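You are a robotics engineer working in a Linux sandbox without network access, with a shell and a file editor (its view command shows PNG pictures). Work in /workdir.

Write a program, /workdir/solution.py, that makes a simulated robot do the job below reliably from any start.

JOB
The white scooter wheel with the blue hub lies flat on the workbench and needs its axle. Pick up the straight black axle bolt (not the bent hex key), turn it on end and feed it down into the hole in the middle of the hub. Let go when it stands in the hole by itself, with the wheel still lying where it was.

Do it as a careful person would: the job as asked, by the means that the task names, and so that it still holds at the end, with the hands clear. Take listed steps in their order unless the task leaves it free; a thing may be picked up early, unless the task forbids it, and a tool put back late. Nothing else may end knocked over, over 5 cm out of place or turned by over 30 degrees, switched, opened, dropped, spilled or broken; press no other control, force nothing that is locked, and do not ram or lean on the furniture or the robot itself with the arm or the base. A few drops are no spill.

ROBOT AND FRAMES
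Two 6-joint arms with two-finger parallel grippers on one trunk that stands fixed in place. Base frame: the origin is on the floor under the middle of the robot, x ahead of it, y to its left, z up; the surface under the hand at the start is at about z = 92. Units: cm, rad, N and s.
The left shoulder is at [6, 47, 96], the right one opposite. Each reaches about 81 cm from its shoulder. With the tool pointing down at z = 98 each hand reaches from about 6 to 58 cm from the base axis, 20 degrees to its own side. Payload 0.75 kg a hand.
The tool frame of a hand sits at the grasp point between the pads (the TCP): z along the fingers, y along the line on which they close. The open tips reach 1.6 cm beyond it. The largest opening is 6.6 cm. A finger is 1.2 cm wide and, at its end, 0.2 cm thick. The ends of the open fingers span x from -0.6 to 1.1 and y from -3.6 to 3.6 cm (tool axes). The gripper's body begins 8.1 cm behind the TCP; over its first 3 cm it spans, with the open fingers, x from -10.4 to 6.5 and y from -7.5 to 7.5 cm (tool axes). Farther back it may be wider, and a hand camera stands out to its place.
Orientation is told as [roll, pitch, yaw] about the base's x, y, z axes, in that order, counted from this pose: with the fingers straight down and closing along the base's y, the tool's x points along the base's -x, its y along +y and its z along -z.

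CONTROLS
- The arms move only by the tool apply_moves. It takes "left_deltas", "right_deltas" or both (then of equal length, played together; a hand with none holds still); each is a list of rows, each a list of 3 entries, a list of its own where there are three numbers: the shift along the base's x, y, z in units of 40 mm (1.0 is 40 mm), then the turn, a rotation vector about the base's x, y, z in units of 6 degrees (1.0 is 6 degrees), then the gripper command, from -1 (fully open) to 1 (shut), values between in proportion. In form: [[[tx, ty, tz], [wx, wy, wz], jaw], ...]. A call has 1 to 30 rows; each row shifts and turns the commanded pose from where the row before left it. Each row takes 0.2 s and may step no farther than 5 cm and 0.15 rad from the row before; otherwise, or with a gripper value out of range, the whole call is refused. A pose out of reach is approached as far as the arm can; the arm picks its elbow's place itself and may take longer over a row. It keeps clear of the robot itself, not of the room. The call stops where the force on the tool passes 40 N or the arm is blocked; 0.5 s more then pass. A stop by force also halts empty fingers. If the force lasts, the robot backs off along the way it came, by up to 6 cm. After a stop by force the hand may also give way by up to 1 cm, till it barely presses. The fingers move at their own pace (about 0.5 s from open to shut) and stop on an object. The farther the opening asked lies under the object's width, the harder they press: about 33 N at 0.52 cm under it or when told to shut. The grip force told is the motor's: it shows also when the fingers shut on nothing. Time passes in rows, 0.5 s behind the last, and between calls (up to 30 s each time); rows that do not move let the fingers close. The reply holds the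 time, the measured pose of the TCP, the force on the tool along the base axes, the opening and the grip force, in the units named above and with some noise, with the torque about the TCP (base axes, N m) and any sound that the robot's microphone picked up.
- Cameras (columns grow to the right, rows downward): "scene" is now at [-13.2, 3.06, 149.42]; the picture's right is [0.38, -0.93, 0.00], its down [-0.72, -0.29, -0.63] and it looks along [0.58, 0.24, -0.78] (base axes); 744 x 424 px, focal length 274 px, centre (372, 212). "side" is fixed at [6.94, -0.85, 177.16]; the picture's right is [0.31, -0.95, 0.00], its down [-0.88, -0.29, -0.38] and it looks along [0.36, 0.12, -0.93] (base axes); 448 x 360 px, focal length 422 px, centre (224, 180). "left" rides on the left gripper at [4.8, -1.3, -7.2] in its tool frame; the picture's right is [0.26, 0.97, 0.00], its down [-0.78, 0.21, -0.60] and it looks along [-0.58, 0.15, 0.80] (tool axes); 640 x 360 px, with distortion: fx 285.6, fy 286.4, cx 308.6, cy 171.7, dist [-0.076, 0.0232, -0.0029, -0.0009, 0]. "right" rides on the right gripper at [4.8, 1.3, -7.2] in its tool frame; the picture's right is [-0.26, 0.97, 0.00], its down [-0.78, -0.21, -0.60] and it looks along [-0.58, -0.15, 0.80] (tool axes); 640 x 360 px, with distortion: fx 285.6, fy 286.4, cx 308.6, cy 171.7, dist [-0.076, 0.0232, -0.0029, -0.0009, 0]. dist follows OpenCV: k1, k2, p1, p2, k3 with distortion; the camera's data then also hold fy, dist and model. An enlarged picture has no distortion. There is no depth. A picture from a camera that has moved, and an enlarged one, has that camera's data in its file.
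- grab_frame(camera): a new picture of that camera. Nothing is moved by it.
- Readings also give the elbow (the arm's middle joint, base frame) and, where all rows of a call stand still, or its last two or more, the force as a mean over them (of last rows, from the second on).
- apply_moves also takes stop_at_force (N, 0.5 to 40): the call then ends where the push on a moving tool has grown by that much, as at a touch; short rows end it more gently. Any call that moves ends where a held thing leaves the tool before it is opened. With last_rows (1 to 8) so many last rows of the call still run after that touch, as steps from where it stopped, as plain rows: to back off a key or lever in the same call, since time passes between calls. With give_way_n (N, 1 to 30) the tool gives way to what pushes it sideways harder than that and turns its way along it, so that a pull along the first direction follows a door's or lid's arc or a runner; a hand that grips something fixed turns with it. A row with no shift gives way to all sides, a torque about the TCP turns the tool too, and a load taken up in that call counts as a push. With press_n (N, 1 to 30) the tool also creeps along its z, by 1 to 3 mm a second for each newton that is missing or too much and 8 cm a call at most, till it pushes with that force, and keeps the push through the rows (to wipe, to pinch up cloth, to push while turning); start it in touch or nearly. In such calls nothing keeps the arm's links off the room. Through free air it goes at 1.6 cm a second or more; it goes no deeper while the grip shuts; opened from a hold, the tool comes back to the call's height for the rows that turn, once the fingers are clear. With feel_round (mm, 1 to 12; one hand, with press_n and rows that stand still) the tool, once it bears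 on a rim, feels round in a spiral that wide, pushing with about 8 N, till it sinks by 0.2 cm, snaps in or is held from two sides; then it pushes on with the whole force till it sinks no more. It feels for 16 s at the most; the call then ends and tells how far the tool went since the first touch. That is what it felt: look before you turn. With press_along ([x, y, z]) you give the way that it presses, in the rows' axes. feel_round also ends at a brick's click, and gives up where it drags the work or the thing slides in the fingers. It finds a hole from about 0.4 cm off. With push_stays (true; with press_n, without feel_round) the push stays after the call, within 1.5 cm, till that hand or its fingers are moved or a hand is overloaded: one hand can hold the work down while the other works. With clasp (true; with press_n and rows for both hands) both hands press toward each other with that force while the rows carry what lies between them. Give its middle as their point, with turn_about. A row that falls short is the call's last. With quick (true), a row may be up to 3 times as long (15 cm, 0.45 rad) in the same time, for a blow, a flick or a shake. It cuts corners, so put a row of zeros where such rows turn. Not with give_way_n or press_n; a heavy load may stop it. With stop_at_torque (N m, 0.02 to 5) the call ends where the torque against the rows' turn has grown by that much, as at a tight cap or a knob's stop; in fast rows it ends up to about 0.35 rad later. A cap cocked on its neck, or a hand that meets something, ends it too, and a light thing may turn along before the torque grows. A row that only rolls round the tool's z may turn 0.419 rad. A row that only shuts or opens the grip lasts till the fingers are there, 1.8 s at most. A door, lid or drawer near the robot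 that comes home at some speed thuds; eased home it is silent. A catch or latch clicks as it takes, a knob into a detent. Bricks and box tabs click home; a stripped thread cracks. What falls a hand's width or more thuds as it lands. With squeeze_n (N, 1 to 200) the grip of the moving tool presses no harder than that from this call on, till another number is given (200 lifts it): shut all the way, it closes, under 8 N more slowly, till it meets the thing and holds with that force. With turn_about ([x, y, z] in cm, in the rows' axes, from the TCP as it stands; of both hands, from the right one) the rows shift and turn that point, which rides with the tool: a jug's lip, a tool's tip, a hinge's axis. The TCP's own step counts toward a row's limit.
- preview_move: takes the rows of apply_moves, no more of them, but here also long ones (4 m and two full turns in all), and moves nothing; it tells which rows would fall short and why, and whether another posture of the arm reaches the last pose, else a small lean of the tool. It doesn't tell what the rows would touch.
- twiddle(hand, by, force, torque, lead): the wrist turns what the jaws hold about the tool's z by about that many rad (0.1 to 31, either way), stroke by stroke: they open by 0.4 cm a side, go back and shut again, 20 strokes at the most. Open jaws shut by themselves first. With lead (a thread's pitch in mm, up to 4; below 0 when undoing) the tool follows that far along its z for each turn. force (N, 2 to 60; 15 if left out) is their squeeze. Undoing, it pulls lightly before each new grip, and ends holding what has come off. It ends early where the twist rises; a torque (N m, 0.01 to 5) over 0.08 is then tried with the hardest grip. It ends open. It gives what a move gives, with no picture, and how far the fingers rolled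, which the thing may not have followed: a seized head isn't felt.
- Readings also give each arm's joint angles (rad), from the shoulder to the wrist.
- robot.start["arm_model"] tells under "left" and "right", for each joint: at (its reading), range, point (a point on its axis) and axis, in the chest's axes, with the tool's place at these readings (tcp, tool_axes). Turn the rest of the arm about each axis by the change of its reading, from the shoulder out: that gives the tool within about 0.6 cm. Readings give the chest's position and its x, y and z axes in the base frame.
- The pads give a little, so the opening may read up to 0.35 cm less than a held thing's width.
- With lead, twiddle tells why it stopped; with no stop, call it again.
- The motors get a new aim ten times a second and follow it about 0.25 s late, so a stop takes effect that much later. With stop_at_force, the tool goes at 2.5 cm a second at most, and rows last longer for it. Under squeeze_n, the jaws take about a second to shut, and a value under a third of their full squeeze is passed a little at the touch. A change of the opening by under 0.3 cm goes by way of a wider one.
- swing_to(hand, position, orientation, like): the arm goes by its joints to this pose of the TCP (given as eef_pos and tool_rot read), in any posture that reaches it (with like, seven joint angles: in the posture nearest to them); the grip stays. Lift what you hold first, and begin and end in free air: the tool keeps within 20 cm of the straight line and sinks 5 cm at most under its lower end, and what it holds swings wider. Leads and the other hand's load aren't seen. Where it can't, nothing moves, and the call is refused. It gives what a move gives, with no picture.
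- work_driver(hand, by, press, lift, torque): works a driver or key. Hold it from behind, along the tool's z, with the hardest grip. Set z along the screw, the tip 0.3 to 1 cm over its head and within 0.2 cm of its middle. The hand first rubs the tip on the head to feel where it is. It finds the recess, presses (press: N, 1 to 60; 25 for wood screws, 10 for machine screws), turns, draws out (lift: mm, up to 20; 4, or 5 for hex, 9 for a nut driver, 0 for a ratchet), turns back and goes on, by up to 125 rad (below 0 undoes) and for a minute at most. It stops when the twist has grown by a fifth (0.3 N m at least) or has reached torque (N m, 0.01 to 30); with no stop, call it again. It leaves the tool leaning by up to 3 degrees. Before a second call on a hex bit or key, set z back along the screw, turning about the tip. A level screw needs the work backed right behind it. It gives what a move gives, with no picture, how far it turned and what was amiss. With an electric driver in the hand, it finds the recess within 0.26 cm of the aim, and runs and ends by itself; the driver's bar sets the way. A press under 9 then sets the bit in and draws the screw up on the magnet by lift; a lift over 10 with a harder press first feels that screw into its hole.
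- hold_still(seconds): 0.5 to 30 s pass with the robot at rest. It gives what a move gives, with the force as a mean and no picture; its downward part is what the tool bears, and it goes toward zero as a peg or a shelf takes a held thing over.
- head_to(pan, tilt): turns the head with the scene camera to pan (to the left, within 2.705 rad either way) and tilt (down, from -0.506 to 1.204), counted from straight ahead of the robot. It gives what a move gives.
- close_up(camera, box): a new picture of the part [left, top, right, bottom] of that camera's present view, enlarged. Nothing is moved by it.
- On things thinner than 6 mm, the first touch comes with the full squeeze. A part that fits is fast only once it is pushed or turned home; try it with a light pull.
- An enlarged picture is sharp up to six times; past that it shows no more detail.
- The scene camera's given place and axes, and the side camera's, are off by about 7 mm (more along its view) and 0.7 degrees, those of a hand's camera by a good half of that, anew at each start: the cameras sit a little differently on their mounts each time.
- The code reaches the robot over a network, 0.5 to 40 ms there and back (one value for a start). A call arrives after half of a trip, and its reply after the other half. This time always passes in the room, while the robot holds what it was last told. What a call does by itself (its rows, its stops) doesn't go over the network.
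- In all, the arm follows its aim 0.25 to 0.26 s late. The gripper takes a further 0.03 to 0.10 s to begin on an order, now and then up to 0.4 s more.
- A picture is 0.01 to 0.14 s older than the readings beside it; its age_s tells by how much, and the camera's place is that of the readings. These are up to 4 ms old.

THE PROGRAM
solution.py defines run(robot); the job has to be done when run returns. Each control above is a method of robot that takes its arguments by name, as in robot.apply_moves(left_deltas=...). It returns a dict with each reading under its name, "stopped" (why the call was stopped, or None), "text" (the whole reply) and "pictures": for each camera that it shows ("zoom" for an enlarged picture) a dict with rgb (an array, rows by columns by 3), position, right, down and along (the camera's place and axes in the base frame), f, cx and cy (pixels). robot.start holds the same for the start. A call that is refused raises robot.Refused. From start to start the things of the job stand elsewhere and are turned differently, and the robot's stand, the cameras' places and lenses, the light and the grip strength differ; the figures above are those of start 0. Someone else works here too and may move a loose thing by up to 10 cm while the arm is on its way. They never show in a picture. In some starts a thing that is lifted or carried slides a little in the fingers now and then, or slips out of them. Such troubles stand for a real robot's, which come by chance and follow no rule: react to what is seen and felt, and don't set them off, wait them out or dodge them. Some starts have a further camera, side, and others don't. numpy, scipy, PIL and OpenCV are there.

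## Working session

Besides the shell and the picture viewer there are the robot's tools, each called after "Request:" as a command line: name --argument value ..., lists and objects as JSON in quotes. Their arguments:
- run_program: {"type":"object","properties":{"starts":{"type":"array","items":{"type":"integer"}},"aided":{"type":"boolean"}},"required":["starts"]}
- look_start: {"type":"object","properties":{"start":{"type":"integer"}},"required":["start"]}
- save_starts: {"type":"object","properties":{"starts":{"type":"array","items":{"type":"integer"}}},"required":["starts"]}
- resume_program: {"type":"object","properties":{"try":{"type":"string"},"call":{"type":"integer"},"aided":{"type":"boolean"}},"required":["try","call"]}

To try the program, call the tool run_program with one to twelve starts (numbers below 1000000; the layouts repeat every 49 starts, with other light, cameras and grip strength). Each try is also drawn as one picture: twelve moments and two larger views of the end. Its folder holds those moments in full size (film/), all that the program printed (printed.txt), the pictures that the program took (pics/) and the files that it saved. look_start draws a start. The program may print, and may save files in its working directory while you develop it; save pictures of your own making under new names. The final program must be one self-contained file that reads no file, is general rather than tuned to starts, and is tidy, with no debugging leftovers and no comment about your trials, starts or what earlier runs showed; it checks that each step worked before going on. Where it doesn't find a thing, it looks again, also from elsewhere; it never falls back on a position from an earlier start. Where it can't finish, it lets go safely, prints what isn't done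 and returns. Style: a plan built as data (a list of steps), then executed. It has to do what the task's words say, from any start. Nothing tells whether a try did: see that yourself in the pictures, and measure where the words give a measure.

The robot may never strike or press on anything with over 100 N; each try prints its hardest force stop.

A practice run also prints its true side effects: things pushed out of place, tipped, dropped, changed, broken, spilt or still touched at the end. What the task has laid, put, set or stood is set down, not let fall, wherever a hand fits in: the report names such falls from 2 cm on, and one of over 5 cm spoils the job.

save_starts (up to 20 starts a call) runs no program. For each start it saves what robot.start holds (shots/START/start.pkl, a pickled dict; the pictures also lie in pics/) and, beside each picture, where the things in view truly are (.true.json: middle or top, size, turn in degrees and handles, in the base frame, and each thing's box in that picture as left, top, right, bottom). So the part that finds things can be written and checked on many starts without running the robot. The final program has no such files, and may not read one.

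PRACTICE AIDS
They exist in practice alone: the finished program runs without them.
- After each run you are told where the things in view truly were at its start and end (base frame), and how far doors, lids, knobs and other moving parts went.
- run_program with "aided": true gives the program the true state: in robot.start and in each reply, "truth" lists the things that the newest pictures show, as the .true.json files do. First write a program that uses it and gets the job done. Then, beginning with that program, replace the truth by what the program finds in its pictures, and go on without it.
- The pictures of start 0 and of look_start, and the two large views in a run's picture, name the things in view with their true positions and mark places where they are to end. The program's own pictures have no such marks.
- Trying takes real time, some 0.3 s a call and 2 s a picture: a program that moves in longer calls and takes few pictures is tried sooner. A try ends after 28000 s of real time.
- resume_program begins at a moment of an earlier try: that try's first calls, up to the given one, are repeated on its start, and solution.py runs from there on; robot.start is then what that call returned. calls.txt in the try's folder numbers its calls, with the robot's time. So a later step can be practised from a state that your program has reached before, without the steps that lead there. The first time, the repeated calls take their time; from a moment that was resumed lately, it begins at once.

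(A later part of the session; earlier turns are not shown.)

Request:
run_program --starts '[44,45,93,94,142,143,79,80,81,82]' --aided true

```text
start 44: the program ran to its end; ended at 79 s after 59 calls; force stops 0; side effects: none; picture: runs/025_start44/film.png
truly, at the start (base frame, cm): black axle bolt middle [40.9, 10.9, 92.6], turned 29.0 degrees; white scooter wheel middle [50.0, 22.0, 93.2], turned -90.0 degrees; 5 mm hex key middle [57.0, 12.0, 92.2], turned -80.0 degrees; heat gun switch middle [62.6, -40.2, 97.2], slid to -0.0 (shut 0.0, open 1.4); red wheel bearing middle [56.5, 45.3, 92.3], turned -90.0 degrees; heat gun cord middle [64.6, -57.2, 93.0]; heat gun middle [63.8, -33.5, 95.1], turned -90.0 degrees; sanding block middle [60.0, -3.0, 93.5], turned -5.0 degrees
truly, at the end (base frame, cm): black axle bolt middle [49.7, 21.9, 95.4], turned 115.0 degrees; white scooter wheel middle [50.0, 22.0, 93.2], turned -90.0 degrees; red wheel bearing middle [56.5, 45.3, 92.3], turned -90.0 degrees; red wheel bearing middle [56.5, 48.9, 92.3], turned -90.0 degrees; red wheel bearing middle [56.5, 52.5, 92.3], turned -90.0 degrees; heat gun switch middle [62.6, -40.2, 97.2], slid to -0.0 (shut 0.0, open 1.4); parts scale tare button middle [55.4, 60.5, 93.9], slid to -0.0 (shut 0.0, open 0.2)
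truly, parts that move: heat gun switch slides from 0 (shut) to 14 (open) mm: -0 at the start, -0 to -0 on the way, -0 at the end; roller drum turns from 0 (shut) to 360 (open) degrees: -0.2 at the start, -0.2 to -0.2 on the way, -0.2 at the end; parts scale tare button slides from 0 (shut) to 2 (open) mm: -0 at the start, -0 to -0 on the way, -0 at the end
t=78.7 end 59 78.7 (([49.7, 21.9, 95.4], 115.0, 88), [50.0, 22.0, 93.2])

start 45: the program ran to its end; ended at 189 s after 131 calls; force stops 0; side effects: none; picture: runs/025_start45/film.png
truly, at the start (base frame, cm): black axle bolt middle [55.5, 8.8, 92.6], turned 163.0 degrees; white scooter wheel middle [55.0, 17.0, 93.2], turned -90.0 degrees; sponge middle [61.0, -22.0, 93.6]; 5 mm hex key middle [62.0, 7.0, 92.2], turned -80.0 degrees; sanding block middle [65.0, -8.0, 93.5], turned -5.0 degrees; red wheel bearing middle [61.5, 40.3, 92.3], turned -90.0 degrees
truly, at the end (base frame, cm): black axle bolt middle [54.8, 16.8, 95.4], turned 137.0 degrees; white scooter wheel middle [55.0, 17.0, 93.2], turned -90.0 degrees; red wheel bearing middle [61.5, 40.3, 92.3], turned -90.0 degrees; red wheel bearing middle [61.5, 43.9, 92.3], turned -90.0 degrees; red wheel bearing middle [61.5, 47.5, 92.3], turned -90.0 degrees; parts scale tare button middle [60.4, 55.5, 93.9], slid to -0.0 (shut 0.0, open 0.2)
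truly, parts that move: parts scale tare button slides from 0 (shut) to 2 (open) mm: -0 at the start, -0 to -0 on the way, -0 at the end; roller drum turns from 0 (shut) to 360 (open) degrees: -0.2 at the start, -0.2 to -0.2 on the way, -0.2 at the end
t=189.2 end 131 189.2 (([54.8, 16.8, 95.4], 137.0, 88), [55.0, 17.0, 93.2])

start 93: the program ran to its end; ended at 78 s after 61 calls; force stops 0; side effects: none; picture: runs/025_start93/film.png
truly, at the start (base frame, cm): black axle bolt middle [40.9, 10.9, 92.6], turned 29.0 degrees; white scooter wheel middle [50.0, 22.0, 93.2], turned -90.0 degrees; red wheel bearing middle [56.5, 45.3, 92.3], turned -90.0 degrees; 5 mm hex key middle [57.0, 12.0, 92.2], turned -80.0 degrees; heat gun switch middle [62.6, -40.2, 97.2], slid to -0.0 (shut 0.0, open 1.4); red wheel bearing middle [56.5, 48.9, 92.3], turned -90.0 degrees; red wheel bearing middle [56.5, 52.5, 92.3], turned -90.0 degrees; heat gun cord middle [64.6, -57.2, 93.0]; heat gun middle [63.8, -33.5, 95.1], turned -90.0 degrees; parts scale tare button middle [55.4, 60.5, 93.9], slid to -0.0 (shut 0.0, open 0.2)
truly, at the end (base frame, cm): black axle bolt middle [49.8, 22.0, 95.4], turned 116.0 degrees; white scooter wheel middle [50.0, 22.0, 93.2], turned -90.0 degrees; red wheel bearing middle [56.5, 45.3, 92.3], turned -90.0 degrees; red wheel bearing middle [56.5, 48.9, 92.3], turned -90.0 degrees; red wheel bearing middle [56.5, 52.5, 92.3], turned -90.0 degrees; heat gun switch middle [62.6, -40.2, 97.2], slid to -0.0 (shut 0.0, open 1.4); parts scale tare button middle [55.4, 60.5, 93.9], slid to -0.0 (shut 0.0, open 0.2); sponge middle [56.0, -17.0, 93.6]
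truly, parts that move: heat gun switch slides from 0 (shut) to 14 (open) mm: -0 at the start, -0 to -0 on the way, -0 at the end; parts scale tare button slides from 0 (shut) to 2 (open) mm: -0 at the start, -0 to -0 on the way, -0 at the end; roller drum turns from 0 (shut) to 360 (open) degrees: -0.2 at the start, -0.2 to -0.2 on the way, -0.2 at the end
t=78.3 end 61 78.3 (([49.8, 22.0, 95.4], 116.0, 88), [50.0, 22.0, 93.2])

start 94: the program ran to its end; ended at 393 s after 241 calls; force stops 0; side effects: none; picture: runs/025_start94/film.png
truly, at the start (base frame, cm): black axle bolt middle [55.5, 8.8, 92.6], turned 163.0 degrees; white scooter wheel middle [55.0, 17.0, 93.2], turned -90.0 degrees; 5 mm hex key middle [62.0, 7.0, 92.2], turned -80.0 degrees; heat gun switch middle [67.6, -45.2, 97.2], slid to -0.0 (shut 0.0, open 1.4); red wheel bearing middle [61.5, 40.3, 92.3], turned -90.0 degrees
truly, at the end (base frame, cm): black axle bolt middle [55.2, 17.0, 95.4], turned 79.0 degrees; white scooter wheel middle [55.0, 17.0, 93.2], turned -90.0 degrees; red wheel bearing middle [61.5, 40.3, 92.3], turned -90.0 degrees; red wheel bearing middle [61.5, 43.9, 92.3], turned -90.0 degrees; red wheel bearing middle [61.5, 47.5, 92.3], turned -90.0 degrees; parts scale tare button middle [60.4, 55.5, 93.9], slid to -0.0 (shut 0.0, open 0.2)
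truly, parts that move: heat gun switch slides from 0 (shut) to 14 (open) mm: -0 at the start, -0 to -0 on the way, -0 at the end; parts scale tare button slides from 0 (shut) to 2 (open) mm: -0 at the start, -0 to -0 on the way, -0 at the end; roller drum turns from 0 (shut) to 360 (open) degrees: -0.2 at the start, -0.2 to -0.2 on the way, -0.2 at the end; cleaner spray trigger turns from 0 (shut) to 20 (open) degrees: -0 at the start, -0 to -0 on the way, -0 at the end
t=77.3 Setback: the bolt is not where it was.
t=153.4 Setback: the bolt does not stand in the hub.
t=229.0 Setback: the bolt is not where it was.
t=392.8 end 241 392.8 (([55.2, 17.0, 95.4], 79.0, 88), [55.0, 17.0, 93.2])

start 142: the program ran to its end; ended at 196 s after 142 calls; force stops 0; side effects: none; picture: runs/025_start142/film.png
truly, at the start (base frame, cm): black axle bolt middle [40.9, 10.9, 92.6], turned 29.0 degrees; white scooter wheel middle [50.0, 22.0, 93.2], turned -90.0 degrees; red wheel bearing middle [56.5, 45.3, 92.3], turned -90.0 degrees; red wheel bearing middle [56.5, 48.9, 92.3], turned -90.0 degrees; red wheel bearing middle [56.5, 52.5, 92.3], turned -90.0 degrees; heat gun switch middle [62.6, -40.2, 97.2], slid to -0.0 (shut 0.0, open 1.4); 5 mm hex key middle [57.0, 12.0, 92.2], turned -80.0 degrees; heat gun cord middle [64.6, -57.2, 93.0]; rubber tape roller middle [76.7, 24.7, 93.5], turned -90.0 degrees; heat gun middle [63.8, -33.5, 95.1], turned -90.0 degrees; parts scale middle [64.0, 66.0, 92.9], turned -90.0 degrees
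truly, at the end (base frame, cm): black axle bolt middle [50.0, 21.9, 95.4], turned -37.0 degrees; white scooter wheel middle [50.0, 22.0, 93.2], turned -90.0 degrees; red wheel bearing middle [56.5, 45.3, 92.3], turned -90.0 degrees; red wheel bearing middle [56.5, 48.9, 92.3], turned -90.0 degrees; red wheel bearing middle [56.5, 52.5, 92.3], turned -90.0 degrees; heat gun switch middle [62.6, -40.2, 97.2], slid to -0.0 (shut 0.0, open 1.4); parts scale tare button middle [55.4, 60.5, 93.9], slid to -0.0 (shut 0.0, open 0.2); sponge middle [56.0, -17.0, 93.6]
truly, parts that move: heat gun switch slides from 0 (shut) to 14 (open) mm: -0 at the start, -0 to -0 on the way, -0 at the end; roller drum turns from 0 (shut) to 360 (open) degrees: -0.2 at the start, -0.2 to -0.2 on the way, -0.2 at the end; parts scale tare button slides from 0 (shut) to 2 (open) mm: -0 at the start, -0 to -0 on the way, -0 at the end
t=25.1 Setback: the bolt is not where it was.
t=113.9 Setback: the left arm's move ended early: stopped in row 8 (left hand): the held thing left the tool; the commanded pose is now the measured one.
t=196.4 end 142 196.4 (([50.0, 21.9, 95.4], -37.0, 88), [50.0, 22.0, 93.2])

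start 143: the program ran to its end; ended at 329 s after 225 calls; force stops 0; side effects: none; picture: runs/025_start143/film.png
truly, at the start (base frame, cm): black axle bolt middle [55.5, 8.8, 92.6], turned 163.0 degrees; white scooter wheel middle [55.0, 17.0, 93.2], turned -90.0 degrees; red wheel bearing middle [61.5, 40.3, 92.3], turned -90.0 degrees; red wheel bearing middle [61.5, 43.9, 92.3], turned -90.0 degrees; sponge middle [61.0, -22.0, 93.6]; red wheel bearing middle [61.5, 47.5, 92.3], turned -90.0 degrees; 5 mm hex key middle [62.0, 7.0, 92.2], turned -80.0 degrees; sanding block middle [65.0, -8.0, 93.5], turned -5.0 degrees
truly, at the end (base frame, cm): black axle bolt middle [55.0, 16.9, 95.4], turned -159.0 degrees; white scooter wheel middle [55.0, 17.0, 93.2], turned -90.0 degrees; red wheel bearing middle [61.5, 40.3, 92.3], turned -90.0 degrees; red wheel bearing middle [61.5, 43.9, 92.3], turned -90.0 degrees; red wheel bearing middle [61.5, 47.5, 92.3], turned -90.0 degrees; parts scale tare button middle [60.4, 55.5, 93.9], slid to -0.0 (shut 0.0, open 0.2)
truly, parts that move: parts scale tare button slides from 0 (shut) to 2 (open) mm: -0 at the start, -0 to -0 on the way, -0 at the end; heat gun switch slides from 0 (shut) to 14 (open) mm: -0 at the start, -0 to -0 on the way, -0 at the end; roller drum turns from 0 (shut) to 360 (open) degrees: -0.2 at the start, -0.2 to -0.2 on the way, -0.2 at the end
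t=91.1 Setback: the bolt does not stand in the hub.
t=239.5 Setback: the bolt is not between the fingers.
t=328.5 end 225 328.5 (([55.0, 16.9, 95.4], -159.0, 88), [55.0, 17.0, 93.2])

start 79: the program ran to its end; ended at 123 s after 95 calls; force stops 0; side effects: none; picture: runs/025_start79/film.png
truly, at the start (base frame, cm): black axle bolt middle [34.9, 1.3, 92.6], turned 45.0 degrees; white scooter wheel middle [50.0, 17.0, 93.2], turned -90.0 degrees; 5 mm hex key middle [57.0, 7.0, 92.2], turned -80.0 degrees; sanding block middle [60.0, -8.0, 93.5], turned -5.0 degrees; sponge middle [56.0, -22.0, 93.6]; red wheel bearing middle [56.5, 40.3, 92.3], turned -90.0 degrees; red wheel bearing middle [56.5, 43.9, 92.3], turned -90.0 degrees; red wheel bearing middle [56.5, 47.5, 92.3], turned -90.0 degrees
truly, at the end (base frame, cm): black axle bolt middle [50.0, 17.1, 95.4], turned 80.0 degrees; white scooter wheel middle [50.0, 17.0, 93.2], turned -90.0 degrees; red wheel bearing middle [56.5, 40.3, 92.3], turned -90.0 degrees; red wheel bearing middle [56.5, 43.9, 92.3], turned -90.0 degrees; red wheel bearing middle [56.5, 47.5, 92.3], turned -90.0 degrees; parts scale tare button middle [55.4, 55.5, 93.9], slid to -0.0 (shut 0.0, open 0.2); heat gun switch middle [62.6, -45.2, 97.2], slid to -0.0 (shut 0.0, open 1.4); sponge middle [56.0, -22.0, 93.6]
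truly, parts that move: heat gun switch slides from 0 (shut) to 14 (open) mm: -0 at the start, -0 to -0 on the way, -0 at the end; roller drum turns from 0 (shut) to 360 (open) degrees: -0.2 at the start, -0.2 to -0.2 on the way, -0.2 at the end; parts scale tare button slides from 0 (shut) to 2 (open) mm: -0 at the start, -0 to -0 on the way, -0 at the end
t=122.9 end 95 122.9 (([50.0, 17.1, 95.4], 80.0, 88), [50.0, 17.0, 93.2])

start 80: the program ran to its end; ended at 129 s after 97 calls; force stops 0; side effects: none; picture: runs/025_start80/film.png
truly, at the start (base frame, cm): black axle bolt middle [39.0, -1.6, 92.6], turned -168.0 degrees; white scooter wheel middle [50.0, 22.0, 93.2], turned -90.0 degrees; sponge middle [56.0, -17.0, 93.6]; 5 mm hex key middle [57.0, 12.0, 92.2], turned -80.0 degrees; sanding block middle [60.0, -3.0, 93.5], turned -5.0 degrees; red wheel bearing middle [56.5, 45.3, 92.3], turned -90.0 degrees
truly, at the end (base frame, cm): black axle bolt middle [49.9, 22.0, 95.4], turned 137.0 degrees; white scooter wheel middle [50.0, 22.0, 93.2], turned -90.0 degrees; red wheel bearing middle [56.5, 45.3, 92.3], turned -90.0 degrees; red wheel bearing middle [56.5, 48.9, 92.3], turned -90.0 degrees; red wheel bearing middle [56.5, 52.5, 92.3], turned -90.0 degrees; heat gun switch middle [62.6, -40.2, 97.2], slid to -0.0 (shut 0.0, open 1.4); parts scale tare button middle [55.4, 60.5, 93.9], slid to -0.0 (shut 0.0, open 0.2); sponge middle [56.0, -17.0, 93.6]
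truly, parts that move: parts scale tare button slides from 0 (shut) to 2 (open) mm: -0 at the start, -0 to -0 on the way, -0 at the end; heat gun switch slides from 0 (shut) to 14 (open) mm: -0 at the start, -0 to -0 on the way, -0 at the end; roller drum turns from 0 (shut) to 360 (open) degrees: -0.2 at the start, -0.2 to -0.2 on the way, -0.2 at the end
t=128.6 end 97 128.6 (([49.9, 22.0, 95.4], 137.0, 88), [50.0, 22.0, 93.2])

start 81: the program ran to its end; ended at 84 s after 64 calls; force stops 0; side effects: none; picture: runs/025_start81/film.png
truly, at the start (base frame, cm): black axle bolt middle [46.7, -12.6, 92.6], turned 56.0 degrees; white scooter wheel middle [50.0, 12.0, 93.2], turned -90.0 degrees; sponge middle [56.0, -27.0, 93.6]; sanding block middle [60.0, -13.0, 93.5], turned -5.0 degrees; 5 mm hex key middle [57.0, 2.0, 92.2], turned -80.0 degrees; red wheel bearing middle [56.5, 35.3, 92.3], turned -90.0 degrees
truly, at the end (base frame, cm): black axle bolt middle [49.9, 11.7, 95.4], turned -108.0 degrees; white scooter wheel middle [50.0, 12.0, 93.2], turned -90.0 degrees; red wheel bearing middle [56.5, 38.9, 92.3], turned -90.0 degrees; red wheel bearing middle [56.5, 42.5, 92.3], turned -90.0 degrees; red wheel bearing middle [56.5, 35.3, 92.3], turned -90.0 degrees; sponge middle [56.0, -27.0, 93.6]; heat gun switch middle [62.6, -50.2, 97.2], slid to -0.0 (shut 0.0, open 1.4)
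truly, parts that move: parts scale tare button slides from 0 (shut) to 2 (open) mm: -0 at the start, -0 to -0 on the way, -0 at the end; heat gun switch slides from 0 (shut) to 14 (open) mm: -0 at the start, -0 to -0 on the way, -0 at the end; roller drum turns from 0 (shut) to 360 (open) degrees: -0.2 at the start, -0.2 to -0.2 on the way, -0.2 at the end
t=84.1 end 64 84.1 (([49.9, 11.7, 95.4], -108.0, 88), [50.0, 12.0, 93.2])

start 82: the program ran to its end; ended at 97 s after 72 calls; force stops 0; side effects: none; picture: runs/025_start82/film.png
truly, at the start (base frame, cm): black axle bolt middle [47.3, -5.7, 92.6], turned 96.0 degrees; white scooter wheel middle [60.0, -3.0, 93.2], turned -90.0 degrees; 5 mm hex key middle [67.0, -13.0, 92.2], turned -80.0 degrees
truly, at the end (base frame, cm): black axle bolt middle [59.7, -3.0, 95.4], turned -97.0 degrees; white scooter wheel middle [60.0, -3.0, 93.2], turned -90.0 degrees
truly, parts that move: roller drum turns from 0 (shut) to 360 (open) degrees: -0.2 at the start, -0.2 to -0.2 on the way, -0.2 at the end; parts scale tare button slides from 0 (shut) to 2 (open) mm: -0 at the start, -0 to -0 on the way, -0 at the end; ultrasonic bath power button slides from 0 (shut) to 2 (open) mm: -0 at the start, -0 to -0 on the way, -0 at the end
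t=18.8 Setback: the bolt is not where it was.
t=96.9 end 72 96.9 (([59.7, -3.0, 95.4], -97.0, 88), [60.0, -3.0, 93.2])
```

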